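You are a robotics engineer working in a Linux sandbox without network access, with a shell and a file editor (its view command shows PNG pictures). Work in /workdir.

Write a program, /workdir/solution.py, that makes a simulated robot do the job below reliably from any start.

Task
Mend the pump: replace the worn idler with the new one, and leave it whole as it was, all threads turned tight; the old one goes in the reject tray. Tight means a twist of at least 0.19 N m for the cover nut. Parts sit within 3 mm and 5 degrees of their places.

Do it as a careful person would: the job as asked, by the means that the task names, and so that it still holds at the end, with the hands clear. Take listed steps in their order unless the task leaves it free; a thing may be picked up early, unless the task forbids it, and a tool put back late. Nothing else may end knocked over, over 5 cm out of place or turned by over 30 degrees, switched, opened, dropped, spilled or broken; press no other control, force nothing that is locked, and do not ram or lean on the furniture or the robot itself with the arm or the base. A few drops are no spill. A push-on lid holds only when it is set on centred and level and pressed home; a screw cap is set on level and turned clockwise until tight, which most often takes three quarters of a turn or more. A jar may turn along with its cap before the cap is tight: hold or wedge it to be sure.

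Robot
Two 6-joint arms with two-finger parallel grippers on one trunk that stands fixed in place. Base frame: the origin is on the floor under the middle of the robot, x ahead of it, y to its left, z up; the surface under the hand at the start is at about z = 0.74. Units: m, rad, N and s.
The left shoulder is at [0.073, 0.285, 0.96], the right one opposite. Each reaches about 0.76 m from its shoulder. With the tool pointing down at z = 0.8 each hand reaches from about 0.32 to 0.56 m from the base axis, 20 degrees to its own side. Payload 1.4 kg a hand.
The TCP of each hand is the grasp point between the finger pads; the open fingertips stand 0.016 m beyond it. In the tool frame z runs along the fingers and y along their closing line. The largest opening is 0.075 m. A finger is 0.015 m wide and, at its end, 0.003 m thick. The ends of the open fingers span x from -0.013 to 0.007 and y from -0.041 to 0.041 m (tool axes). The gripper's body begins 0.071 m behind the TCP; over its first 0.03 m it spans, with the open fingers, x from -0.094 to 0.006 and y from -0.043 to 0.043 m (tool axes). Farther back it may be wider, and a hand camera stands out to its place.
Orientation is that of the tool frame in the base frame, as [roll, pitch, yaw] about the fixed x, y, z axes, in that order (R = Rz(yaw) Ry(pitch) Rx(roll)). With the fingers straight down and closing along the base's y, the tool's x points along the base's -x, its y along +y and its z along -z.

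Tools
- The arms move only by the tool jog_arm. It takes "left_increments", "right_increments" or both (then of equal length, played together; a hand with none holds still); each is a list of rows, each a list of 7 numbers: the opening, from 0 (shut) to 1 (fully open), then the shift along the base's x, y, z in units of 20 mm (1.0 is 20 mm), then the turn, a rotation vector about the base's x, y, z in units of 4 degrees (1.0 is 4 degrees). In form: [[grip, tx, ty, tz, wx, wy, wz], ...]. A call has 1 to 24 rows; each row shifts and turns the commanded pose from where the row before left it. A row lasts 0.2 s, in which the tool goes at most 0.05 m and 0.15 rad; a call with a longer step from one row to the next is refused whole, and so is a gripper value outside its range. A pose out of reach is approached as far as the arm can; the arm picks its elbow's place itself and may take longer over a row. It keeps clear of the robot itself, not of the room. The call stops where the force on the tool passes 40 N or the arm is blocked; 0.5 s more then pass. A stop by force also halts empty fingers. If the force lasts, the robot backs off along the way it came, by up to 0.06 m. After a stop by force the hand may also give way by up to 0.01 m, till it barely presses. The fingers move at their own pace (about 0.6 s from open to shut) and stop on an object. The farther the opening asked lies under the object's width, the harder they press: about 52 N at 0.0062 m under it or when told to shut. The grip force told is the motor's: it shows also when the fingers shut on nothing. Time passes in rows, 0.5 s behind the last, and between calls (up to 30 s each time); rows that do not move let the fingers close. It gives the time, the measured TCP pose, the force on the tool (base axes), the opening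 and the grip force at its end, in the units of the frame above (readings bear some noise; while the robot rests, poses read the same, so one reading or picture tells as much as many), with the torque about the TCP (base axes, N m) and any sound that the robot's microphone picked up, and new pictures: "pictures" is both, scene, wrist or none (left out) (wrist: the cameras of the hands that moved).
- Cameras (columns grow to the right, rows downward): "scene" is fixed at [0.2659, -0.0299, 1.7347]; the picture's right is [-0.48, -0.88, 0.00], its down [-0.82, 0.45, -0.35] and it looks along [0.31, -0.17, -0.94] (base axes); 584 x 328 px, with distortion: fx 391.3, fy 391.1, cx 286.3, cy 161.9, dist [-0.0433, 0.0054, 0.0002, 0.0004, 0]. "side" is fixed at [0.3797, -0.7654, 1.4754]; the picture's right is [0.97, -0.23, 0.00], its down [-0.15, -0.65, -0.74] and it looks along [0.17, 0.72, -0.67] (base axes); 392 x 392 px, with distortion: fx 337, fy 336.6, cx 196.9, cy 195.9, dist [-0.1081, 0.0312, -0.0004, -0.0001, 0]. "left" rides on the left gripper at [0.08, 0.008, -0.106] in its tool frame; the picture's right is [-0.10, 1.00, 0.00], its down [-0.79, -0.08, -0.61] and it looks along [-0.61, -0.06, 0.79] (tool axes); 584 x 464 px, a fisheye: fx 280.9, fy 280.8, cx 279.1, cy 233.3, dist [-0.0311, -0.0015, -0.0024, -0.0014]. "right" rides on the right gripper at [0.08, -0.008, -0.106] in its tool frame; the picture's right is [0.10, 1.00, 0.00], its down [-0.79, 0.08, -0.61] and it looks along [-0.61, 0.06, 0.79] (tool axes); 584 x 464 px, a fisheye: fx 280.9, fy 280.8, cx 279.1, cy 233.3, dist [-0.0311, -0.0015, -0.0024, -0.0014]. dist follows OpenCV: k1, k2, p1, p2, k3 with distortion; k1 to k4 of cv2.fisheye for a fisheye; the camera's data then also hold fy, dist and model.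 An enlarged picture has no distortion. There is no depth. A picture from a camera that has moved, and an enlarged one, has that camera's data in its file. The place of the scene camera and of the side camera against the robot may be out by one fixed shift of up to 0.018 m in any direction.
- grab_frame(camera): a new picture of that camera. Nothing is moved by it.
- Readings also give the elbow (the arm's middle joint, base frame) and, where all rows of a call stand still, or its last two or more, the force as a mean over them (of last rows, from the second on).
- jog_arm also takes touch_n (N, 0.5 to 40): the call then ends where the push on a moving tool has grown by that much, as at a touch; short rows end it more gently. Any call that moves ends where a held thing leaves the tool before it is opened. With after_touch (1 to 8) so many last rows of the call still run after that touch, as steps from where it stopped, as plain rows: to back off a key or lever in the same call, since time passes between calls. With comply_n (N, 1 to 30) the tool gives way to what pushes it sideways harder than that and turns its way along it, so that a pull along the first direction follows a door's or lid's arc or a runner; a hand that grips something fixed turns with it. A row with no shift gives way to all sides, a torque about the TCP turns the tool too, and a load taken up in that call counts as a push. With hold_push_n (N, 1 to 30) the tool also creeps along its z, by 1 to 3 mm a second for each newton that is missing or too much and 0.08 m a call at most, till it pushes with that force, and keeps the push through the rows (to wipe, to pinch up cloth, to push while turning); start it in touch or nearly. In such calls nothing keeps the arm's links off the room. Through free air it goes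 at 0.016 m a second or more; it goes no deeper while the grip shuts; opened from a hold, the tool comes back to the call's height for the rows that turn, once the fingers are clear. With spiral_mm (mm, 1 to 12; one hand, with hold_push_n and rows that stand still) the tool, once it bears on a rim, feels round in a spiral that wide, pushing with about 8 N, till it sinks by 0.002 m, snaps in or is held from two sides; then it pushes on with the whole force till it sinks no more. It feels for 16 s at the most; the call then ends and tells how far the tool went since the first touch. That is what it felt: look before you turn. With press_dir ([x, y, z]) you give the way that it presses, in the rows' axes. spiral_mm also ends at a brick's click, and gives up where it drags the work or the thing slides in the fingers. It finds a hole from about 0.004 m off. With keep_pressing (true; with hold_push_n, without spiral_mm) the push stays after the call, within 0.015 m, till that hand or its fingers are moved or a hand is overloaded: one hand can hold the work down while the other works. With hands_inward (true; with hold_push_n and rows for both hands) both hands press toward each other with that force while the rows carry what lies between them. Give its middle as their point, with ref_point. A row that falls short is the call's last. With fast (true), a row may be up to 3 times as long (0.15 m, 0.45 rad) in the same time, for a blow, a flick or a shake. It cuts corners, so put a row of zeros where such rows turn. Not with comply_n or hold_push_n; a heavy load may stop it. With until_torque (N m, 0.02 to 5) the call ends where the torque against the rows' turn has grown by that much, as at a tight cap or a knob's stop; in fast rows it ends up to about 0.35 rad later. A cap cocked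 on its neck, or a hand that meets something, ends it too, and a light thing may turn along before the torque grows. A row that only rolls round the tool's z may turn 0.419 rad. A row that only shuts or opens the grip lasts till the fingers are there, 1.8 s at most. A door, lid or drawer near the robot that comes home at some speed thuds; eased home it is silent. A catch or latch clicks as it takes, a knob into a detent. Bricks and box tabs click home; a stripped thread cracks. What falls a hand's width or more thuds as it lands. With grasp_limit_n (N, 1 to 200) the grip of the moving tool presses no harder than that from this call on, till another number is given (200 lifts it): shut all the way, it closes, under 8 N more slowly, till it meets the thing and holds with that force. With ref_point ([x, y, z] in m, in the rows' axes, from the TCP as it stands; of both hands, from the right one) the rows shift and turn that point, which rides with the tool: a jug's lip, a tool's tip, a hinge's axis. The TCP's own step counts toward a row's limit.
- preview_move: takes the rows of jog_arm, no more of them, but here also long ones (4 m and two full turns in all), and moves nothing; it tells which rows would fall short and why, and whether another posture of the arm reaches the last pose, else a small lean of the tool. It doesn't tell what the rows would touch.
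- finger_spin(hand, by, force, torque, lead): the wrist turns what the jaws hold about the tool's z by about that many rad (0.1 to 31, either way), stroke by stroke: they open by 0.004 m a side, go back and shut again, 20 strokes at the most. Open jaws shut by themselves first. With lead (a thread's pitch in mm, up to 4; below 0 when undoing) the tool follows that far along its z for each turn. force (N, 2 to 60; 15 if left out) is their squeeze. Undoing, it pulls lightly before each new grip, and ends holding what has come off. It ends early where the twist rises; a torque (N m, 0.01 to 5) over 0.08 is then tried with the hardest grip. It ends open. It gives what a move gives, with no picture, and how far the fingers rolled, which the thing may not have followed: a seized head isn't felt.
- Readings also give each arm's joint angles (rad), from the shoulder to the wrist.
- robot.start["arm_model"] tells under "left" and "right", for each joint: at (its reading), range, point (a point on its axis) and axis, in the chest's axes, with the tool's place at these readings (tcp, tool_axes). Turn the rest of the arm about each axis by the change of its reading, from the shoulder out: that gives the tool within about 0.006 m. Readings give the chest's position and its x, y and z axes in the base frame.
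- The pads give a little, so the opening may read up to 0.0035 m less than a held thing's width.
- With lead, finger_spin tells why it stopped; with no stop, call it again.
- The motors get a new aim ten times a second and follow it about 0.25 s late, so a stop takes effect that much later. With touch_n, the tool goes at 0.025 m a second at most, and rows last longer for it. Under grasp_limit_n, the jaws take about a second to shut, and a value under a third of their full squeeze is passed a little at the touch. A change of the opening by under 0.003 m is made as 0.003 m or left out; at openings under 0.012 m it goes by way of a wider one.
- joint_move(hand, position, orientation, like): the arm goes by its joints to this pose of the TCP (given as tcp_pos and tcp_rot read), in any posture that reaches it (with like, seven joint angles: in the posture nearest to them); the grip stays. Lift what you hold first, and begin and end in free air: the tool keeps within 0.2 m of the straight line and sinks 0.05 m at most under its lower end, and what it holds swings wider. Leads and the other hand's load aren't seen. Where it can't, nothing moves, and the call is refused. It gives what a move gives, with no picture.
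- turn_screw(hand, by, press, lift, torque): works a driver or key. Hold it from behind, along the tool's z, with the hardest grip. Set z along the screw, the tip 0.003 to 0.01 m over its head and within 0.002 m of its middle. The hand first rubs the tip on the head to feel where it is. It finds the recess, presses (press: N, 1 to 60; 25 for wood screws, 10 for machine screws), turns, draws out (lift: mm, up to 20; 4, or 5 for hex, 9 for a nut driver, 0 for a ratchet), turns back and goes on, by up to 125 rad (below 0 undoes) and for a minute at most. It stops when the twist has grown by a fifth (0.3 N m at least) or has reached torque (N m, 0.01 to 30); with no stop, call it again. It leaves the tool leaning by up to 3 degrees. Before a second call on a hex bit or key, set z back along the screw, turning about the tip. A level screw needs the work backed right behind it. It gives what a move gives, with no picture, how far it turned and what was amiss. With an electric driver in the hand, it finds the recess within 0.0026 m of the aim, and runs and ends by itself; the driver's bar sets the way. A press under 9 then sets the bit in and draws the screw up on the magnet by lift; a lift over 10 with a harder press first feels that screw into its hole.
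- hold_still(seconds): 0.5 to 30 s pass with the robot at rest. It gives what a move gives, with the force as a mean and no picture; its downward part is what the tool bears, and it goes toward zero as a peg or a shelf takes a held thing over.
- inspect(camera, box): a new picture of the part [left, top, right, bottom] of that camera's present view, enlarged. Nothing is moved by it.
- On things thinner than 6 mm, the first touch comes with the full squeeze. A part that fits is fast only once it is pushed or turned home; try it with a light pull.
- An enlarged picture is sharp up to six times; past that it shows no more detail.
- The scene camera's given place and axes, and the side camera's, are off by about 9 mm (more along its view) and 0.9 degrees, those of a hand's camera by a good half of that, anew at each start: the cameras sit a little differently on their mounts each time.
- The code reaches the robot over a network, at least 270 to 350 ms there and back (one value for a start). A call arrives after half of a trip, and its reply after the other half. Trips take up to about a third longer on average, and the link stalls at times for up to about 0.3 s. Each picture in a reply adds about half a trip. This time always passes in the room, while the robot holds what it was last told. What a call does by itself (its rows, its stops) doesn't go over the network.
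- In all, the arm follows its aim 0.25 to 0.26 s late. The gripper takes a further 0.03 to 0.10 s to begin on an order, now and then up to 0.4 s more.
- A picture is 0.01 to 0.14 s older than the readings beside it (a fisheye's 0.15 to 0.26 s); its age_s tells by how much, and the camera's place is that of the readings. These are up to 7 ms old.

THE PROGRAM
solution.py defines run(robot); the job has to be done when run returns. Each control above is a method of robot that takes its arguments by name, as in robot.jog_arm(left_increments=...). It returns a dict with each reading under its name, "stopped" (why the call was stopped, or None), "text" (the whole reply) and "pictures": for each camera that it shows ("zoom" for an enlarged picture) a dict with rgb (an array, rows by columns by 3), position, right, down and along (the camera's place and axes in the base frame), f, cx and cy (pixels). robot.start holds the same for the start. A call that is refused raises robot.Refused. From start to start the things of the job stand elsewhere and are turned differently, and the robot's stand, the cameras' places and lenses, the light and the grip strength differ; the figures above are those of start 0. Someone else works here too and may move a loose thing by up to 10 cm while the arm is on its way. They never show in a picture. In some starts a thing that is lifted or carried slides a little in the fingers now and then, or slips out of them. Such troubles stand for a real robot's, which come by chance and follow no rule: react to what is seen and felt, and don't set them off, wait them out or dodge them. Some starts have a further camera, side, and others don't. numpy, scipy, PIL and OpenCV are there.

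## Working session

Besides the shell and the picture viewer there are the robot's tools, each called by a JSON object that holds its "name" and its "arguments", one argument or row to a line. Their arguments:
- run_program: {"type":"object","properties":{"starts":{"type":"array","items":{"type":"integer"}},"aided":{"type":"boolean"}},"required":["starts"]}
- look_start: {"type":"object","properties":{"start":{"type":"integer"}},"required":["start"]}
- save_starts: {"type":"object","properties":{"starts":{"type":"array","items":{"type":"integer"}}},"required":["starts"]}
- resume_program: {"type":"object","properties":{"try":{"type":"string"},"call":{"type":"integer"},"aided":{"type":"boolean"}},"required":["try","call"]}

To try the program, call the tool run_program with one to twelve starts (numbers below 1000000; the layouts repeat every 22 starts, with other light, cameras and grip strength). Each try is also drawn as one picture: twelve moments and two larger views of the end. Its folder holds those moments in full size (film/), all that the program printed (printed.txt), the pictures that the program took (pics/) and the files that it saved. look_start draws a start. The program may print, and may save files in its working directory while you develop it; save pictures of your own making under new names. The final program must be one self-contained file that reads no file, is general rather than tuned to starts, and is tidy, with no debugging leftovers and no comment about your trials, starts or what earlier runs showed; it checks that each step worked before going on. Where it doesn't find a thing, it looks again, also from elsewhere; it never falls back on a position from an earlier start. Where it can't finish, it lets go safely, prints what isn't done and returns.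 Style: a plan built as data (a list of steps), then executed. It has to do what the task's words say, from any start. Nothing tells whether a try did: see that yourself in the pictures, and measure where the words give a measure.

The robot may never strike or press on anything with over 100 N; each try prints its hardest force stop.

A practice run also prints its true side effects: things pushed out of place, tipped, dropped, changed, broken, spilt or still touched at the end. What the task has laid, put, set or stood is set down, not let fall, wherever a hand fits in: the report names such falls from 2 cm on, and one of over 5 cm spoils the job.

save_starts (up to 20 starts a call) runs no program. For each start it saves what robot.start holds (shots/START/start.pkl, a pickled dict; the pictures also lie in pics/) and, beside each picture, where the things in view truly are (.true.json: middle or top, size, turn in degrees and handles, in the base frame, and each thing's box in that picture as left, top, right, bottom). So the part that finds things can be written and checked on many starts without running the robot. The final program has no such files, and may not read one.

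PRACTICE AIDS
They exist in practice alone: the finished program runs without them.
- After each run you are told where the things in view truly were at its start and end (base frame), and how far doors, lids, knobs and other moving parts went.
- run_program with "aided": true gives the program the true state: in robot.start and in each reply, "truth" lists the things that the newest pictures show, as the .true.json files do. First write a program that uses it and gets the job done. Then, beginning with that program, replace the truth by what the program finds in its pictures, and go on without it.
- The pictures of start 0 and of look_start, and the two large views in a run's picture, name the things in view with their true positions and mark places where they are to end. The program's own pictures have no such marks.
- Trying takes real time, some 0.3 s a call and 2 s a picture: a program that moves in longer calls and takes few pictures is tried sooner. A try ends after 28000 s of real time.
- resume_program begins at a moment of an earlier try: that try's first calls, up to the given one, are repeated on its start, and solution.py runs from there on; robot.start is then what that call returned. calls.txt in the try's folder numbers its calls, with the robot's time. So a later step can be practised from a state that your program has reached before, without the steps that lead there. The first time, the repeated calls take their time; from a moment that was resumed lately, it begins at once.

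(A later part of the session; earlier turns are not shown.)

```bash
cd /workdir && sed -n 1,520p src/e_job.py
```

```text
# ---------------------------------------------------------------- the parts

LEANS = {lean * DEG: cost for lean, cost in
         [(10, 0), (0, 0.15), (20, 0.4), (30, 1.5), (40, 3), (-10, 1), (-20, 1.5), (-30, 2.5), (-35, 3.2)]}
YAWS = np.arange(24) * 15 * DEG
PAD = at(2.5, 0, -9)
ROUND, ACROSS, ENDWISE = (1, 1, 0), (0, 1, 0), (0, 0, 1)
HOLDS = {PULLEY: [(9.5, 51, ROUND), (8, 15.5, ENDWISE)],
         NUT: [(15, 25, ROUND), (10.5, 20.5, ENDWISE)],
         COVER: [(11, 57.5, ACROSS)],
         IDLER: [(30, 13, ROUND), (9, 40, ROUND)]}
GREATEST_TILT = {PULLEY: 90 * DEG, NUT: 180 * DEG, COVER: 45 * DEG, IDLER: 135 * DEG}


class Grip:
    """The tool's pose in a part's frame, and how far the fingers open to go round the part."""

    def __init__(self, tool, hold, play=20):
        height, width, _ = hold
        self.tool, self.centre, self.width = tool, np.array([0, 0, height * MM]), width * MM
        self.opening = min((width + play) * MM, FULL_OPENING)

    def attitudes(self):
        """The attitudes that leaning the hand gives the part, each with a cost that grows with its tilt."""
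        turned = [(cost, pose((pointing_down(lean) @ inv(self.tool))[:3, :3])) for lean, cost in LEANS.items()]
        return [(0.3 * cost + 12 * max(0, tilt_of(attitude) - 5 * DEG), attitude) for cost, attitude in turned]


class Part:
    """A thing and where it is. Going down to its seat, it first meets the pump with its underside at `entry`.

    Its holds tell at which height the fingers can take it, how wide it is there, and along which of its axes they
    may close; the first hold is the usual one."""

    def __init__(self, name, shape, seat=None, entry=0, seated=True):
        self.name, self.shape, self.seat, self.entry = name, shape, seat, entry * MM
        self.holds = HOLDS.get(shape)
        self.seated, self.place = seated, seat if seated else None
        self.lost = self.dropped = False

    def grip(self, yaw, lean):
        """The usual grip."""
        return Grip(at(z=self.holds[0][0], yaw=yaw) @ pointing_down(lean) @ PAD, self.holds[0])

    def grips(self):
        """All grips on the part as it lies, each with a cost. The fingertips stay above what it lies on."""
        floor, grips = self.shape.heights(self.place)[0] + 1.2 * MM, []
        for (rank, hold), play in product(enumerate(self.holds), (20, 9)):
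            height, width, closing = hold
            shut, wide = (Hand((width + more) * MM).hull() for more in (4, play))
            for (lean, cost), yaw in product(LEANS.items(), YAWS):
                hand = (inv(self.place) @ at(yaw=yaw) @ pointing_down(lean))[:3, :3]
                if norm(hand[:, 1] * closing) < 0.82:
                    continue
                tool = self.place @ pose(swing(hand[:, 1], hand[:, 1] * closing) @ hand, [0, 0, height * MM]) @ PAD
                rise = max(0, floor - apply(tool, wide)[:, 2].min())
                grip = Grip(inv(self.place) @ withdrawn(tool, rise), hold, play)
                if rise < 7 * MM and not self.shape.holds(apply(grip.tool, shut), 0).any():
                    grips.append((cost + 2 * rank + (play < 20) + 4 * abs(tool[2, 1]), grip))
        return grips

    def turns(self):
        """The turns that leave the part as it is."""
        return YAWS if self.shape is NUT else np.arange(12) * TOOTH if self.shape is IDLER else [0]

    def tumbled(self):
        """Attitudes in which the part may have come to lie, as turns about its middle."""
        spins = np.arange(0, self.shape.period, 10 * DEG) if self.shape.period else [0]
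        return [at(yaw=way) @ pose(rot([0, tilt, 0])) @ at(yaw=spin - way) @ pose(place=-self.shape.middle)
                for tilt in np.arange(0, GREATEST_TILT.get(self.shape, 0) + DEG, TURN / 16)
                for way in np.linspace(0, TURN, max(1, round(18 * np.sin(tilt))), endpoint=False) for spin in spins]

    def upright(self, place):
        """The upright pose nearest to one that is a little tilted."""
        centre = np.array([0, 0, self.holds[0][0] * MM if self.holds else 0])
        return pose(rot([0, 0, yaw_of(place)]), apply(place, centre) - centre)

    def slack(self, across, up, tilt, turn):
        return [across * MM, across * MM, up * MM, tilt * DEG, tilt * DEG, (turn if self.shape.period else 1e-3) * DEG]

    def clear_of(self, tool):
        """The tool's pose when it has gone up from a grip till the fingertips are above the part."""
        return withdrawn(tool, self.shape.heights(self.place)[1] + 28 * MM - tool[2, 3])


class Astray(Trouble):
    """A part is not where it was thought to be."""

    def __init__(self, part, how):
        super().__init__(f"the {part.name} {how}")
        self.part = part


# ---------------------------------------------------------------- the job

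PITCH, THREAD = 1.25 * MM, 6.3 * MM
SNUG, TIGHT, AIMED_TWIST = 0.2, 0.3, 0.38
SQUEEZE = 60
HEADINGS = np.array([15, -15, 45, 0, 30, -35]) * DEG
PUMP_SLACK = [5 * MM] * 3 + [1 * DEG] * 3
KEYWAY_SLACK = [1 * MM, 1 * MM, 1e-5, 1e-4, 1e-4, 15 * DEG]
WIDE_SLACK = [30 * MM] * 3 + [6 * DEG] * 3


class Job:
    def __init__(self, robot):
        self.robot, self.arm, self.bench = robot, Arm(robot), Bench()
        self.parts = {part.name: part for part in (
            Part("housing", BASE, HERE),
            Part("driving gear", DRIVE, at(-AXLE_X, 0, FLOOR_Z)),
            Part("tray", TRAY, seated=False),
            Part("pulley", PULLEY, at(-AXLE_X, 0, PULLEY_Z), SHAFT_TOP_Z),
            Part("first nut", NUT, at(STUD_X, 0, COVER_TOP_Z), STUD_TOP_Z),
            Part("second nut", NUT, at(-STUD_X, 0, COVER_TOP_Z), STUD_TOP_Z),
            Part("cover", COVER, at(0, 0, DECK_Z), SHAFT_TOP_Z),
            Part("worn idler", IDLER, at(AXLE_X, 0, FLOOR_Z, TOOTH / 2), DECK_Z),
            Part("new idler", IDLER, at(AXLE_X, 0, FLOOR_Z, TOOTH / 2), DECK_Z, seated=False))}
        self.held, self.grip = None, None

    # ------------------------------------------------------------ looking

    def standing(self, *but):
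        """The parts that are known to stand on the bench or to sit in the pump."""
        return [part for part in self.parts.values()
                if part.place is not None and not part.lost and part not in (self.held, *but)]

    def bodies(self, *but):
        return [(part.shape, part.place) for part in self.standing(*but)]

    def landmarks(self, *but):
        return [part for part in self.standing(*but) if part.seated and part.shape not in (IDLER, DRIVE)]

    def in_the_way(self, *but):
        """All that may hide something, in the camera's frame."""
        hand = [(Hand(self.arm.width), HERE)]
        if self.held and self.held not in but:
            hand.append((self.held.shape, inv(self.grip.tool)))
        return placed(self.bodies(*but), inv(self.arm.camera)) + placed(hand, inv(self.arm.mount))

    def carried(self):
        """The pose of the held part."""
        return self.arm.tool @ inv(self.grip.tool)

    def see(self, loose=None):
        """Looks at what the hand holds, and at the pump but for a `loose` part of it. Returns the last picture."""
        arm = self.arm
        if self.held and (self.held.shape is not IDLER or self.carried()[2, 3] > DECK_Z * MM):
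            self.see_held()
        near = self.carried() if self.held else loose and loose.place
        needed = None if near is None else apply(inv(arm.camera) @ near, (self.held or loose).shape.points)
        view = arm.look(apply(inv(arm.camera), BASE.points), needed)
        fixed = self.landmarks(loose)
        bodies, others, guess = [(p.shape, p.place) for p in fixed], self.in_the_way(*fixed), inv(arm.camera)
        match = follow(view, bodies, others, guess, PUMP_SLACK, 24)
        if match.support < 0.75:
            match = best_of([match, self.seek(view, bodies, others, guess)])
        if match.support < 0.6 or match.count < 80:
            raise Trouble("the pump does not look as it should")
        arm.sighted(inv(arm.mount @ match.frame))
        return view

    @staticmethod
    def seek(view, bodies, others, guess):
        """Finds the pump in a picture where its pose is only roughly known."""
        frames = [pose(guess[:3, :3], guess[:3, 3] * scale) @ at(yaw=yaw * DEG)
                  for scale in (0.94, 0.97, 1, 1.03, 1.06) for yaw in (-6, -3, 0, 3, 6)]
        match = refine(view, bodies, others, sweep(view, bodies, others, frames, 90)[0], WIDE_SLACK,
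                       reaches=(8, 6, 4, 3, 2, 1.5, 1.2))
        return follow(view, bodies, others, match.frame, WIDE_SLACK, 10)

    def see_held(self):
        """Finds how the part sits in the fingers, where it may have slid or swung."""
        part, arm = self.held, self.arm
        guess, others = inv(self.grip.tool @ arm.mount), self.in_the_way(part)
        view = arm.look(apply(guess, part.shape.points))
        match = follow(view, [(part.shape, HERE)], others, guess, part.slack(2, 2, 2, 2), 50)
        if match.support < 0.7:
            frames = [inv(self.grip.tool @ pose(rot([0, angle, 0]), [0, 0, -slide]) @ arm.mount)
                      for angle in np.arange(-30, 31, 5) * DEG for slide in (0, 6 * MM)]
            match = best_of([match, *rummage(view, part.shape, others, frames, 80, part.slack(5, 5, 6, 6))])
        if match.support < 0.55:
            raise Trouble(f"the {part.name} does not sit in the fingers as it should")
        self.grip.tool = inv(arm.mount @ match.frame)

    def zoom(self, part, middle, reach):
        """An enlarged picture of the space in which a part lies whose middle is within `reach` of a point."""
        half = part.shape.high - part.shape.middle
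        corners = [middle + grid(1, half[0] + reach, z).reshape(-1, 3) for z in (-half[2], half[2])]
        return self.arm.look(apply(inv(self.arm.camera), np.vstack(corners)))

    def any_way_up(self, view, part, middle, reach, rises=(0,)):
        """The best fit of a part that lies in any attitude near a point, or so much higher on the line of sight."""
        camera, attitudes = self.arm.camera, part.tumbled()
        sight = camera[:3, 3] - middle
        frames = [inv(camera) @ pose(place=middle + sight * rise / sight[2]) @ attitude
                  for rise in rises for attitude in attitudes]
        taken = np.array([apply(other.place, other.shape.middle) for other in self.standing(part)
                          if other.shape not in (BASE, COVER, TRAY)])
        matches = rummage(view, part.shape, self.in_the_way(part), frames, reach * view.focal[0] / norm(sight),
                          part.slack(15, 15, 15, 15))
        return best_of(match for match in matches for place in [camera @ match.frame]
                       if match.support > 0.6 and part.shape.heights(place)[0] > -15 * MM
                       and norm(taken - apply(place, part.shape.middle), axis=1).min() > 15 * MM)

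    def accept(self, view, part, match):
        """Notes where a match shows a part, unless the match is poor or shows the other idler. Tells which."""
        shape, frame = part.shape, match.frame
        if match.support < 0.5 or match.count < 60:
            return False
        upright = tilt_of(self.arm.camera @ frame) < 4 * DEG
        if shape is IDLER and upright:
            red, green, _ = view.colour(apply(frame, ring(0, 3, 40)[:, :3] * MM))
            if (red > 1.28 * green) != (part.name == "worn idler"):
                return False
        seen = self.arm.camera @ frame
        if shape is PULLEY and upright:
            others = self.in_the_way(part)
            keyway = best_of(refine(view, [(KEYWAY, HERE)], others, frame @ at(yaw=yaw), KEYWAY_SLACK) for yaw in YAWS)
            seen = seen @ at(yaw=yaw_of(inv(frame) @ keyway.frame))
        elif part.place is not None:
            seen = max((seen @ at(yaw=yaw) for yaw in np.arange(0, TURN, shape.period or DEG)),
                       key=lambda alike: (alike * part.place)[:3, :3].sum())
        part.place, part.lost = part.upright(seen) if upright else seen, False
        if shape is NUT and upright and (abs(gap(part.seat, part.place)[:3]) < [4 * MM, 4 * MM, 12 * MM]).all():
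            part.place, part.seated = raised(part.seat, part.place[2, 3] - part.seat[2, 3]), True
        return True

    def examine(self, part, guess, reach=25 * MM):
        """Looks closely for a part near a pose, and notes where it is. Tells whether it is there."""
        shape, middle = part.shape, apply(guess, part.shape.middle)
        view = self.zoom(part, middle, reach)
        frame, body, others = inv(self.arm.camera) @ guess, [(shape, HERE)], self.in_the_way(part)
        if tilt_of(guess) > DEG:
            match = follow(view, body, others, frame, part.slack(10, 10, 6, 10), 40)
        else:
            yaws = np.arange(-15, 15, 2) * DEG if shape.period else [0]
            starts = frame, frame @ search(view, body, frame, reach, max(0.5 * MM, shape.high[0] / 80), yaws)[0]
            match = best_of(follow(view, body, others, start, part.slack(10, 4, 0.7, 10), 10) for start in starts)
        if match.support < 0.65 and part.holds:
            match = best_of([match] * (match.support > 0.55) + [self.any_way_up(view, part, middle, reach + 15 * MM)])
        return self.accept(view, part, match)

    def overlook(self, vantage):
        """Maps the bench from a pose above it. Returns the picture."""
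        arm = self.arm
        self.travel(vantage, FULL_OPENING)
        with suppress(Trouble):
            self.see()
        view = arm.look_round()
        self.bench.update(view, arm.camera, self.in_the_way())
        return view

    def spot(self, part, view):
        """Tries the likeliest places of an upright part in an overview. Tells whether it is at one of them."""
        shape, strange = part.shape, grown(self.bench.strange, 3)

        def possible(points):
            taken = [norm(points - other.place[:3, 3], axis=-1) < 20 * MM for other in self.standing(part)
                     if other.shape is not TRAY]
            return self.bench.lookup(strange, points) & ~np.any(taken, 0)

        yaws = np.arange(0, shape.period, 5 * DEG) if shape.period else [0]
        guesses = search(view, [(shape, HERE)], inv(self.arm.camera), 0.36, max(1.2 * MM, shape.high[0] / 28), yaws, 3,
                         possible)
        return any(self.examine(part, guess, 12 * MM) for guess in guesses)

    def hunt(self, part):
        """Searches the camera's view piece by piece for a fallen part, outward from where it was last."""
        arm = self.arm
        pieces = grid(2, 0.12).reshape(-1, 3)
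        for middle in pieces[np.argsort(norm(pieces, axis=1))] + [*part.place[:2, 3], part.shape.middle[2]]:
            if arm.can_see(middle):
                view = self.zoom(part, middle, 65 * MM)
                rises = np.array([0, 28, 56, 84] if norm(middle) < 0.17 else [0]) * MM
                if self.accept(view, part, self.any_way_up(view, part, middle, 80 * MM, rises)):
                    return True
        return False

    def find(self, part):
        """Looks for a lost part from one place after another, first toward where it was."""
        arm = self.arm
        vantages = [arm.vantage(heading) for heading in (self.heading(part.place), *HEADINGS)]
        vantages[1:1] = [arm.within_reach(at(0, 0, 170, self.unrolled(HERE) + side * DEG) @ pointing_down(0))
                         for side in (100, -100)]
        for vantage in vantages:
            if self.spot(part, self.overlook(vantage)) or self.hunt(part):
                return
        raise Hopeless(f"the {part.name} is nowhere to be seen")

    def locate(self, part):
        """Finds a part anew from close by."""
        before = part.place
        if part.seated or part is self.held:
            self.see()
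        elif not self.examine(part, before):
            raise Astray(part, "is not where it was")
        elif norm(gap(before, part.place)[3:]) > 20 * DEG:
            raise Trouble(f"the {part.name} lies otherwise than it seemed")

    def gauge(self, part):
        """Looks at a part that sits on the pump and notes how high it is. Returns its height over its seat."""
        view, arm = self.see(part), self.arm
        body, others, guess = [(part.shape, HERE)], self.in_the_way(part), inv(arm.camera) @ part.place
        slack = part.slack(0.1 if part.shape is NUT else 1, 10, 0.5, 3)
        match = best_of(refine(view, body, others, guess @ at(z=z), slack, guess) for z in (-1.5, 0, 1.5))
        if match.support < 0.55:
            raise Astray(part, "does not sit on the pump")
        seen = arm.camera @ match.frame
        part.place = pose(rot([0, 0, yaw_of(seen)]), seen[:3, 3])
        return part.place[2, 3] - part.seat[2, 3]

    def heading(self, place):
        return self.arm.chain.heading(self.arm.in_base(place)[:3, 3])

    def unrolled(self, place):
        """The yaw that the hand has over a place when its wrist is not rolled."""
        return self.arm.chain.roll(self.arm.in_base(pose(pointing_down(0)[:3, :3], place[:3, 3])))

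    # ------------------------------------------------------------ choosing poses

    def strain(self, part, place, grip):
        """How badly it suits the hand to grip a part at a place: infinite out of reach, or if it hits something."""
        tool = place @ grip.tool
        room = min(self.arm.room(tool), self.arm.room(raised(tool, max(part.entry + 45 * MM - tool[2, 3], 0.03))))
        points = apply(tool, Hand(grip.opening).hull())
        points = points[points[:, 2] < 105 * MM]
        away = points[norm(points[:, :2] - tool[:2, 3], axis=1) > part.shape.high[0] + 30 * MM]
        if room < 0.04 or (points[:, 2] < -8 * MM).any() or (away[:, 2] < 12 * MM).any():
            return np.inf
        local = [(shape, apply(inv(there), points)) for shape, there in self.bodies(part)]
        hits = [any(shape.holds(p, margin * MM).any() for shape, p in local) for margin in (2.5, 6, 12)]
        if hits[0]:
            return np.inf
        over_strange = away[self.bench.lookup(self.bench.strange, away), 2]
        return (1.5 * hits[1] + 0.4 * hits[2] + 5 * max(0, 0.15 - room)
                + 2 * (over_strange < 80 * MM).any() + 8 * (over_strange < 40 * MM).any())

    def easiest(self, part, options, bound=np.inf, known=None):
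        """Of (cost, place, grip), the one that suits best, with its strain added; None if none is under `bound`."""
        known = {} if known is None else known
        chain, frame = self.arm.chain, self.arm.in_base(HERE)
        rolled = [(cost + 0.1 * roll ** 2, place, grip) for cost, place, grip in options
                  for roll in [chain.roll(frame @ place @ grip.tool)] if abs(roll) < 2.1]
        best = None
        for cost, place, grip in sorted(rolled, key=lambda option: option[0]):
            if cost >= bound:
                break
            key = grip.opening, *(place @ grip.tool).round(4).flat
            if key not in known:
                known[key] = self.strain(part, place, grip)
            cost += known[key]
            if cost < bound:
                best, bound = (cost, place, grip), cost
        return best

    def grip_for(self, part, goals):
        """The usual grip that suits best both for taking a part and for bringing it to one of `goals`, or None."""
        yaws = [0, np.pi] if part.shape is COVER else YAWS
        options = [(cost, part.place, part.grip(yaw, lean)) for lean, cost in LEANS.items() if lean >= 0
                   for yaw in yaws]
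        best, bound, known = None, np.inf, {}
        while take := self.easiest(part, options, bound, known):
            cost, _, grip = take
            options = [option for option in options if option[2] is not grip]
            if bring := self.easiest(part, [(*goal, grip) for goal in goals], bound - cost, known):
                best, bound = grip, cost + bring[0]
        return best

    def any_grip(self, part):
        """The grip on a part, however it lies, with which it can be put down most nearly upright; or None."""
        best = self.easiest(part, [(cost + min(cost for cost, _ in grip.attitudes()), part.place, grip)
                                   for cost, grip in part.grips()])
        return best and best[2]

    def choose_goal(self, goals):
        """Of pairs of a cost and a pose, the pose to which the held part is best brought."""
        best = self.easiest(self.held, [(*goal, self.grip) for goal in goals])
        if best is None:
            raise Trouble(f"the {self.held.name} cannot be brought to its place")
        return best[1]

    def free_spots(self, part):
        """Bare places on the bench, the cheaper the more room they leave and the easier they are to reach."""
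        clearance = self.bench.clearance(self.bodies(part))
        outline = part.shape.hull()[::3]
        frame, shoulder = self.arm.in_base(HERE), self.arm.chain.points[0]
        spots = []
        for place in self.bench.cells[::3, ::3][clearance[::3, ::3] > 30 * MM]:
            there = apply(frame, place)
            cost = 3 * norm(place) + 15 * max(0, norm((there - shoulder)[:2]) - 0.43) + 30 * max(0, 0.32 - there[0])
            for yaw in np.arange(8) * TURN / 8 if part.shape is COVER else [0]:
                spot = pose(rot([0, 0, yaw]), place)
                room = self.bench.lookup(clearance, apply(spot, outline)).min()
                if room > 15 * MM and cost < 2:
                    spots.append((cost + 30 * max(0, 55 * MM - room), spot))
        spots = sorted(spots, key=lambda spot: spot[0])[:80 if part.shape is COVER else 16]
        return [(cost, spot @ at(yaw=yaw)) for cost, spot in spots for yaw in ([0] if part.shape is COVER else YAWS)]

    def stands(self):
        """Poses in which to put the held part on the bench: upright, or else as nearly so as the hand can turn it.

        One that will not stand up is put crosswise to the arm, where the hand can lean farthest both ways."""
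        shape, spots = self.held.shape, self.free_spots(self.held)
        along = np.array([abs(np.cos(yaw_of(spot) - self.unrolled(spot))) for _, spot in spots])
        goals = list(spots)
        for cost, attitude in self.grip.attitudes():
            foot = np.r_[apply(attitude, shape.middle)[:2], shape.heights(attitude)[0]]
            costs = cost + 0.1 + 1.5 * along * (tilt_of(attitude) > 25 * DEG)
            goals += [(more + extra, spot @ pose(place=-foot) @ attitude) for more, (extra, spot) in zip(costs, spots)]
        return goals

    def tray_spots(self):
        """Places in the tray; the far ones are reached by setting the part down on its rim."""
        tray = self.parts["tray"].place
        out = self.heading(tray) - yaw_of(self.arm.in_base(HERE))
        spots = []
        for x, y in (0, 0), (22, 0), (-22, 0), (22, 10), (22, -10), (-22, 10), (-22, -10):
            for tilt in np.array([0, 10, 20, 30]) * DEG:
                place = apply(tray, np.array([x, y, 4 + 21 * np.sin(tilt)]) * MM)
                tipped = pose(rot(tilt * np.array([np.sin(out), -np.cos(out), 0])), place)
                spots += [(np.hypot(x, y) / 100 + 3 * tilt, tipped @ at(yaw=yaw)) for yaw in YAWS]
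        return spots

    def stroke(self, nut, leans=(10 * DEG, 15 * DEG, 20 * DEG)):
        """The lean with which the hand can turn a nut farthest, and the two ends of that turn."""
        yaws, choices = self.unrolled(nut.seat) + np.arange(-110, 111, 10) * DEG, []
        for lean in leans:
            fits = [self.strain(nut, nut.seat, nut.grip(yaw, lean)) < 1.5 for yaw in yaws]
            choices += [(min(b - a, 18) - lean / (2 * DEG) - abs(a + b - 22) / 100, lean, yaws[a], yaws[b])
                        for a in range(len(yaws)) for b in range(a + 4, min(a + 19, len(yaws))) if all(fits[a:b + 1])]
        if not choices:
            raise Trouble(f"there is no way to turn the {nut.name}")
        return max(choices)[1:]

    # ------------------------------------------------------------ moving

    def check(self, stopped=None):
        """Makes sure that a move ran through and that the hand still holds what it held."""
        if self.held and self.arm.width < 5 * MM:
            part, self.held = self.held, None
            part.place, part.dropped = self.carried(), True
            raise Astray(part, "left the fingers")
        if stopped:
            raise Trouble(f"the arm was stopped: {stopped}")

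    def travel(self, tool, opening=None):
        """Goes up, across and down to a pose, high enough to clear all that is known. Empty fingers open on the way."""
        arm = self.arm
        opening = arm.opening if self.held or opening is None else opening
        start, points = arm.tool, Hand(max(opening, arm.width)).hull()
        if self.held:
            points = np.vstack([points, apply(inv(self.grip.tool), self.held.shape.hull())])
        for height in np.array([50, 62, 75, 90, 110]) * MM:
            up, over = (arm.within_reach(raised(end, max(0, height - apply(end, points)[:, 2].min())))
                        for end in (start, tool))
            path = arm.arc(up, over)
            steps = [moved(a, share * gap(a, b)) for a, b in zip([up] + path, path) for share in np.arange(8) / 8]
            swept = np.vstack([apply(raised(step, -10 * MM), points) for step in steps])
            swept = swept[swept[:, 2] < 0.1]
            if not (any(shape.holds(apply(inv(place), swept), 12 * MM).any() for shape, place in self.bodies())
                    or self.bench.lookup(self.bench.strange, swept[swept[:, 2] < 75 * MM]).any()):
                break
        self.check(arm.go(up, pace=0.02))
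        arm.opening = opening
        self.check(arm.go(*path, raised(tool, min(over[2, 3] - tool[2, 3], 10 * MM)), tool, pace=0.02))

    def steer(self, part, aim, allowed):
        """Brings the tool to the pose that `aim` gives, looking at the part again after each move."""
        arm = self.arm
        for attempt in range(9):
            step = gap(arm.tool, aim())
            miss = norm(np.r_[step[:2], step[2] / 2, step[3:] * part.shape.high[0] * 0.7])
            if attempt and miss < allowed * (1 + max(0, attempt - 2) / 4):
                return
            self.check(arm.settle(moved(arm.tool, step * (0.6 if attempt and miss < 1.5 * MM else 1))))
            self.locate(part)
        raise Trouble(f"the hand does not come to rest at the {part.name}")

    def shut(self, part, grip):
        """Closes the fingers on a part that is between them."""
        arm = self.arm
        arm.grip(0, grasp_limit_n=SQUEEZE)
        if abs(arm.width - grip.width) > 3 * MM:
            arm.grip(grip.opening)
            raise Astray(part, "is not between the fingers")
        in_hand = inv(arm.tool) @ part.place
        in_hand[1, 3] -= apply(in_hand, grip.centre)[1]
        self.held, self.grip, grip.tool = part, grip, inv(in_hand)

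    def let_go(self, place):
        part, self.held = self.held, None
        part.place = place
        self.arm.grip(self.grip.opening)

    def leave(self, place):
        """Lets the held part go and lifts the fingers clear of it."""
        part = self.held
        self.let_go(place)
        self.check(self.arm.go(part.clear_of(self.arm.tool), pace=0.006))

    def take(self, part, grip):
        """Comes down over a part and grips it."""
        arm = self.arm
        if grip is None:
            raise Trouble(f"there is no way to grip the {part.name}")
        self.travel(raised(part.clear_of(part.place @ grip.tool), 10 * MM), grip.opening)
        self.locate(part)
        self.steer(part, lambda: part.clear_of(part.place @ grip.tool), 3 * MM)
        self.steer(part, lambda: withdrawn(part.place @ grip.tool, 4 * MM), 1.2 * MM)
        self.check(arm.go(withdrawn(arm.tool, (part.place @ grip.tool)[2, 3] - arm.tool[2, 3]), pace=0.003))
        self.shut(part, grip)

    def lift(self):
        """Draws the held part straight up, clear of the pump if it sits in it."""
        part, arm = self.held, self.arm
        top = raised(arm.tool, part.entry + 8 * MM - self.carried()[2, 3] if part.seated else 15 * MM)
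        for force in 25, 32, 39:
            stopped = arm.go(top, pace=0.004, touch_n=force)
            self.check()
            if not stopped:
```

```bash
cd /workdir && sed -n 521,1200p src/e_job.py
```

```text
                part.seated = False
                return
        raise Trouble(f"the {part.name} does not come off")

    def fetch(self, part, goals):
        """Takes up a part so that it can be brought to one of `goals`; one that lies badly is first stood elsewhere."""
        grip = self.grip_for(part, goals) if tilt_of(part.place) < DEG else None
        if grip is None:
            self.park(part)
            grip = self.grip_for(part, goals)
        self.take(part, grip)
        self.lift()

    def set_down(self, goal):
        """Lowers the held part till it bears, lets go and looks where it stays."""
        part, arm = self.held, self.arm
        self.travel(raised(goal, 12 * MM) @ self.grip.tool)
        for _ in range(6):
            before = arm.tool[2, 3]
            touched = arm.go(raised(arm.tool, -20 * MM), pace=0.002, touch_n=6)
            self.check()
            if touched and (before - arm.tool[2, 3] < 3 * MM or self.carried()[2, 3] < goal[2, 3]):
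                break
        else:
            raise Trouble(f"the {part.name} finds nothing to stand on")
        place = self.carried()
        if tilt_of(place) < 35 * DEG:
            place = pose(rot([0, 0, yaw_of(place)]), [*place[:2, 3], part.shape.heights(place)[0]])
        part.dropped = False
        self.leave(place)
        if not self.examine(part, place):
            raise Astray(part, "does not stay where it was put")

    def insert(self, goal):
        """Lines the held part up over its seat and lowers it to `goal`; it pushes harder only while it is in line."""
        part, arm = self.held, self.arm

        def over(height):
            return raised(goal, height - goal[2, 3]) @ self.grip.tool

        self.travel(over(part.entry + 15 * MM))
        self.see()
        for _ in range(4):
            self.steer(part, lambda: over(part.entry + 5 * MM), 0.6 * MM)
            for push in (7, 12) if part.shape is NUT else (7, 12, 18, 26):
                arm.go(raised(arm.tool, goal[2, 3] - 6 * MM - self.carried()[2, 3]), pace=0.003, touch_n=push)
                self.check()
                self.see()
                miss = gap(goal, self.carried())
                in_line = norm(miss[:2]) < 1.5 * MM
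                if miss[2] < 1.5 * MM and (in_line or part.shape is not NUT):
                    part.seated = True
                    return
                if not in_line:
                    break
            self.check(arm.go(raised(arm.tool, part.entry + 8 * MM - self.carried()[2, 3]), pace=0.004))
            self.see()
        raise Trouble(f"the {part.name} does not go onto its seat")

    # ------------------------------------------------------------ turning nuts

    def on_stud(self):
        """The pose of the held nut, put in line with its stud."""
        return raised(self.held.seat, self.carried()[2, 3] - self.held.seat[2, 3])

    def turn(self, nut, lean, start, end, rate=0.14, **options):
        """Swings the hand round a nut's stud from one yaw to another; a gripped nut is led along its thread."""
        lead = PITCH / TURN if self.held else 0
        yaws = np.linspace(start, end, int(abs(end - start) / (0.96 * rate)) + 2)
        stopped = self.arm.trace([raised(nut.seat, lead * (yaw - start)) @ nut.grip(yaw, lean).tool for yaw in yaws],
                                 rate, **options)
        self.check()
        return stopped

    def regrip(self, nut, lean, start, end):
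        """Lets a nut go, swings the hand back and takes the nut again. Returns its height over its seat."""
        arm, grip = self.arm, nut.grip(end, lean)
        self.let_go(self.on_stud())
        self.check(self.turn(nut, lean, start, end))
        for _ in range(4):
            height = self.gauge(nut)
            step = gap(arm.tool, nut.place @ grip.tool)
            if norm(step[:3]) > 1.2 * MM:
                self.check(arm.go(moved(arm.tool, 0.7 * step), pace=0.003))
            if norm(step[:3]) < 3 * MM:
                break
        self.shut(nut, grip)
        return height

    def twist(self):
        """The torque with which a held nut resists being turned down."""
        self.arm.play(rows_for(STILL, 0, 1) * 3)
        return self.arm.reply["right_moment"][2]

    def draw_tight(self, nut, lean):
        """Turns a snug nut on by small steps. Returns the greatest twist that it took."""
        greatest = 0
        for yaw in yaw_of(self.arm.tool) - 0.04 * np.arange(8):
            self.check(self.turn(nut, lean, yaw, yaw - 0.04))
            greatest = max(greatest, self.twist())
            if greatest > AIMED_TWIST:
                break
        return greatest

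    def comes_off(self):
        """Pulls lightly at the held nut; tells whether it left its stud."""
        for _ in range(2):
            self.arm.go(raised(self.arm.tool, 12 * MM), pace=0.003, touch_n=9)
            self.check()
            self.see()
            clear = self.carried()[2, 3] - self.held.seat[2, 3] - THREAD
            if not 0.6 * MM < clear < 3 * MM:
                break
        self.held.seated = clear < 1.5 * MM
        return not self.held.seated

    # ------------------------------------------------------------ the steps of the plan

    def make_room(self):
        """Takes the left hand out of the right one's way."""
        step = np.r_[0, 0.33 - self.arm.reply["left_tcp_pos"][1], 0, 0, 0, 0]
        if step[1] > 0:
            self.arm.note(self.robot.jog_arm(left_increments=rows_for(step, FULL_OPENING, 0.025)))
            self.check(self.arm.reply["stopped"])

    def find_pump(self):
        arm, calibrated = self.arm, False
        bodies = [(part.shape, part.place) for part in self.landmarks()]
        for heading in HEADINGS:
            self.check(arm.go(*arm.arc(arm.tool, arm.vantage(heading))))
            calibrated = calibrated or arm.calibrate()
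            if not calibrated:
                continue
            ahead = at(*arm.tool[:2, 3] / MM)
            guesses = search(arm.look_round(), bodies, inv(arm.camera) @ ahead, 0.3, 3 * MM, np.arange(72) * 5 * DEG, 3)
            for guess in guesses:
                frame = inv(arm.camera) @ ahead @ guess
                view = arm.look(apply(frame, 1.2 * BASE.points))
                hand = placed([(Hand(arm.width), HERE)], inv(arm.mount))
                match = best_of(self.seek(view, bodies, hand, frame @ at(yaw=yaw)) for yaw in (0, np.pi))
                if match.support > 0.7 and match.count > 200:
                    seen = arm.in_base(arm.camera @ match.frame)
                    arm.first_guess = pose(rot([0, 0, yaw_of(seen)]), [*seen[:2, 3], BENCH_Z])
                    arm.sighted(inv(arm.mount @ match.frame))
                    return
        raise Hopeless("the pump is nowhere to be seen")

    def survey(self):
        """Maps the bench and finds the new idler and the tray on it."""
        wanted = [self.parts["tray"], self.parts["new idler"]]
        for count, heading in enumerate(HEADINGS):
            if count < 3 or wanted:
                view = self.overlook(self.arm.vantage(heading))
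                wanted = [part for part in wanted if not self.spot(part, view)]
        for part in wanted:
            part.place = HERE
            self.find(part)

    def park(self, part):
        """Stands a part on a free place of the bench. One that has fallen over is turned up further each time."""
        for _ in range(6):
            if self.held is not part:
                self.take(part, self.any_grip(part))
                self.lift()
            self.set_down(self.choose_goal(self.stands()))
            if tilt_of(part.place) < DEG:
                return
        raise Trouble(f"the {part.name} does not stand up")

    def unscrew(self, nut):
        """Turns a nut off its stud and stands it on the bench."""
        if nut.seated:
            lean, first, last = self.stroke(nut)
            self.take(nut, nut.grip(first, lean))
            height = self.on_stud()[2, 3] - nut.seat[2, 3]
            for _ in range(45):
                self.check(self.turn(nut, lean, first, last))
                if height > 4 * MM and self.comes_off():
                    break
                height = self.regrip(nut, lean, last, first)
            else:
                raise Hopeless(f"the {nut.name} does not come off its stud")
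        self.park(nut)

    def discard(self, part):
        """Stands a part in the reject tray."""
        tray = self.parts["tray"]

        def in_tray():
            return (abs(apply(inv(tray.place) @ part.place, part.shape.middle)[:2]) < TRAY.high[:2] - 8 * MM).all()

        if part.dropped or not in_tray():
            part.dropped = False
            self.fetch(part, self.tray_spots())
            self.travel(self.arm.within_reach(raised(self.choose_goal(self.tray_spots()), 40 * MM) @ self.grip.tool))
            self.locate(tray)
            self.set_down(self.choose_goal(self.tray_spots()))
        if not in_tray():
            raise Trouble(f"the {part.name} is not in the tray")

    def read_drive(self):
        """Finds how the driving gear is turned, by its dark key and its teeth; idler and pulley go in to match."""
        drive, arm = self.parts["driving gear"], self.arm
        for side in self.unrolled(drive.seat) + np.array([55, -25, -100]) * DEG:
            self.travel(arm.within_reach(at(-AXLE_X, 0, 130, side) @ pointing_down(10 * DEG)))
            view = self.see()
            frames = [inv(arm.camera) @ drive.seat @ at(yaw=side + yaw * DEG) for yaw in range(-60, 61)]
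            shades = [view.colour(apply(frame, KEY)).mean() for frame in frames]
            if min(shades) < 0.6 * np.median(shades):
                break
        else:
            raise Trouble("the key on the shaft is nowhere to be seen")
        teeth_seen = refine(view, [(DRIVE, HERE)], self.in_the_way(drive), frames[np.argmin(shades)],
                            drive.slack(0.3, 0.3, 0.1, 5))
        yaw = yaw_of(arm.camera @ teeth_seen.frame)
        drive.place = drive.seat @ at(yaw=yaw)
        self.parts["pulley"].seat = at(-AXLE_X, 0, PULLEY_Z, yaw)
        self.parts["new idler"].seat = at(AXLE_X, 0, FLOOR_Z, TOOTH / 2 - yaw)

    def fit(self, part):
        """Puts a part on its seat in the pump."""
        goals = [(0, part.seat @ at(yaw=yaw)) for yaw in part.turns()]
        self.fetch(part, goals)
        goal = self.choose_goal(goals)
        self.insert(goal)
        self.leave(goal)
        if self.gauge(part) > 1.5 * MM:
            raise Trouble(f"the {part.name} is not down on its seat")

    def start_on_stud(self, nut):
        """Sets a nut on its stud and turns it till the thread holds it."""
        if nut.seated:
            return
        top = raised(nut.seat, THREAD)
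        self.fetch(nut, [(0, top @ at(yaw=yaw)) for yaw in YAWS])
        for _ in range(4):
            lean, first, last = self.stroke(nut, [np.pi - tilt_of(self.grip.tool)])
            self.insert(top @ at(yaw=last - yaw_of(self.grip.tool)))
            self.check(self.arm.go(raised(self.arm.tool, -2 * MM)))
            self.check(self.turn(nut, lean, last, first))
            if not self.comes_off():
                self.leave(self.on_stud())
                self.gauge(nut)
                return
        raise Trouble(f"the {nut.name} does not take its thread")

    def tighten(self, nut):
        """Turns a nut down till it is snug on the cover, and then on by small steps till it is tight."""
        self.start_on_stud(nut)
        lean, first, last = self.stroke(nut)
        self.take(nut, nut.grip(last, lean))
        height = self.on_stud()[2, 3] - nut.seat[2, 3]
        for _ in range(45):
            close = height < 1.3 * MM
            end, rate = (max(first + 0.3, last - 1.1), 0.05) if close else (first, 0.14)
            self.turn(nut, lean, last, end, rate, until_torque=SNUG)
            if close and (self.arm.reply["stopped"] or self.twist() > SNUG) and self.draw_tight(nut, lean) > TIGHT:
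                self.leave(nut.seat)
                self.gauge(nut)
                return
            height = self.regrip(nut, lean, last + wrap(yaw_of(self.arm.tool) - last + 2) - 2, last)
        raise Hopeless(f"the {nut.name} does not get tight")

    def stand_clear(self):
        self.travel(self.arm.vantage(HEADINGS[0]), FULL_OPENING)

    # ------------------------------------------------------------ carrying the plan out

    def free_hand(self):
        """Leaves what the hand holds on the pump if it sits there, and otherwise on the bench."""
        if self.held and self.held.seated:
            self.leave(self.on_stud() if self.held.shape is NUT else self.carried())
        elif self.held:
            with suppress(Trouble):
                self.see_held()
            self.park(self.held)

    def carry_out(self, action, *names):
        """Does one step. After a setback it looks for what has gone astray, frees the hand and begins the step anew."""
        for _ in range(10):
            try:
                for part in self.parts.values():
                    if part.lost:
                        self.find(part)
                self.free_hand()
                return action(self, *(self.parts[name] for name in names))
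            except (Trouble, self.robot.Refused) as trouble:
                print(f"Setback: {trouble}.")
                if isinstance(trouble, Astray):
                    trouble.part.lost, trouble.part.seated = True, False
        raise Hopeless("the step keeps failing")

    def give_up(self):
        """Puts down what the hand holds and takes the hand away."""
        for action in self.free_hand, self.stand_clear:
            with suppress(Trouble, self.robot.Refused):
                action()


PLAN = [
    (Job.make_room,),
    (Job.find_pump,),
    (Job.survey,),
    (Job.park, "pulley"),
    (Job.unscrew, "first nut"),
    (Job.unscrew, "second nut"),
    (Job.park, "cover"),
    (Job.discard, "worn idler"),
    (Job.read_drive,),
    (Job.fit, "new idler"),
    (Job.read_drive,),
    (Job.fit, "cover"),
    (Job.start_on_stud, "first nut"),
    (Job.start_on_stud, "second nut"),
    (Job.tighten, "first nut"),
    (Job.tighten, "second nut"),
    (Job.read_drive,),
    (Job.fit, "pulley"),
    (Job.stand_clear,),
]


def run(robot):
    job = Job(robot)
    for index, step in enumerate(PLAN):
        try:
            job.carry_out(*step)
        except Hopeless as reason:
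            job.give_up()
            left = (" ".join([action.__name__.replace("_", " "), *names]) for action, *names in PLAN[index:])
            print(f"Stopped, as {reason}. Not done: {', '.join(left)}.")
            return
    print("The pump is mended.")
```

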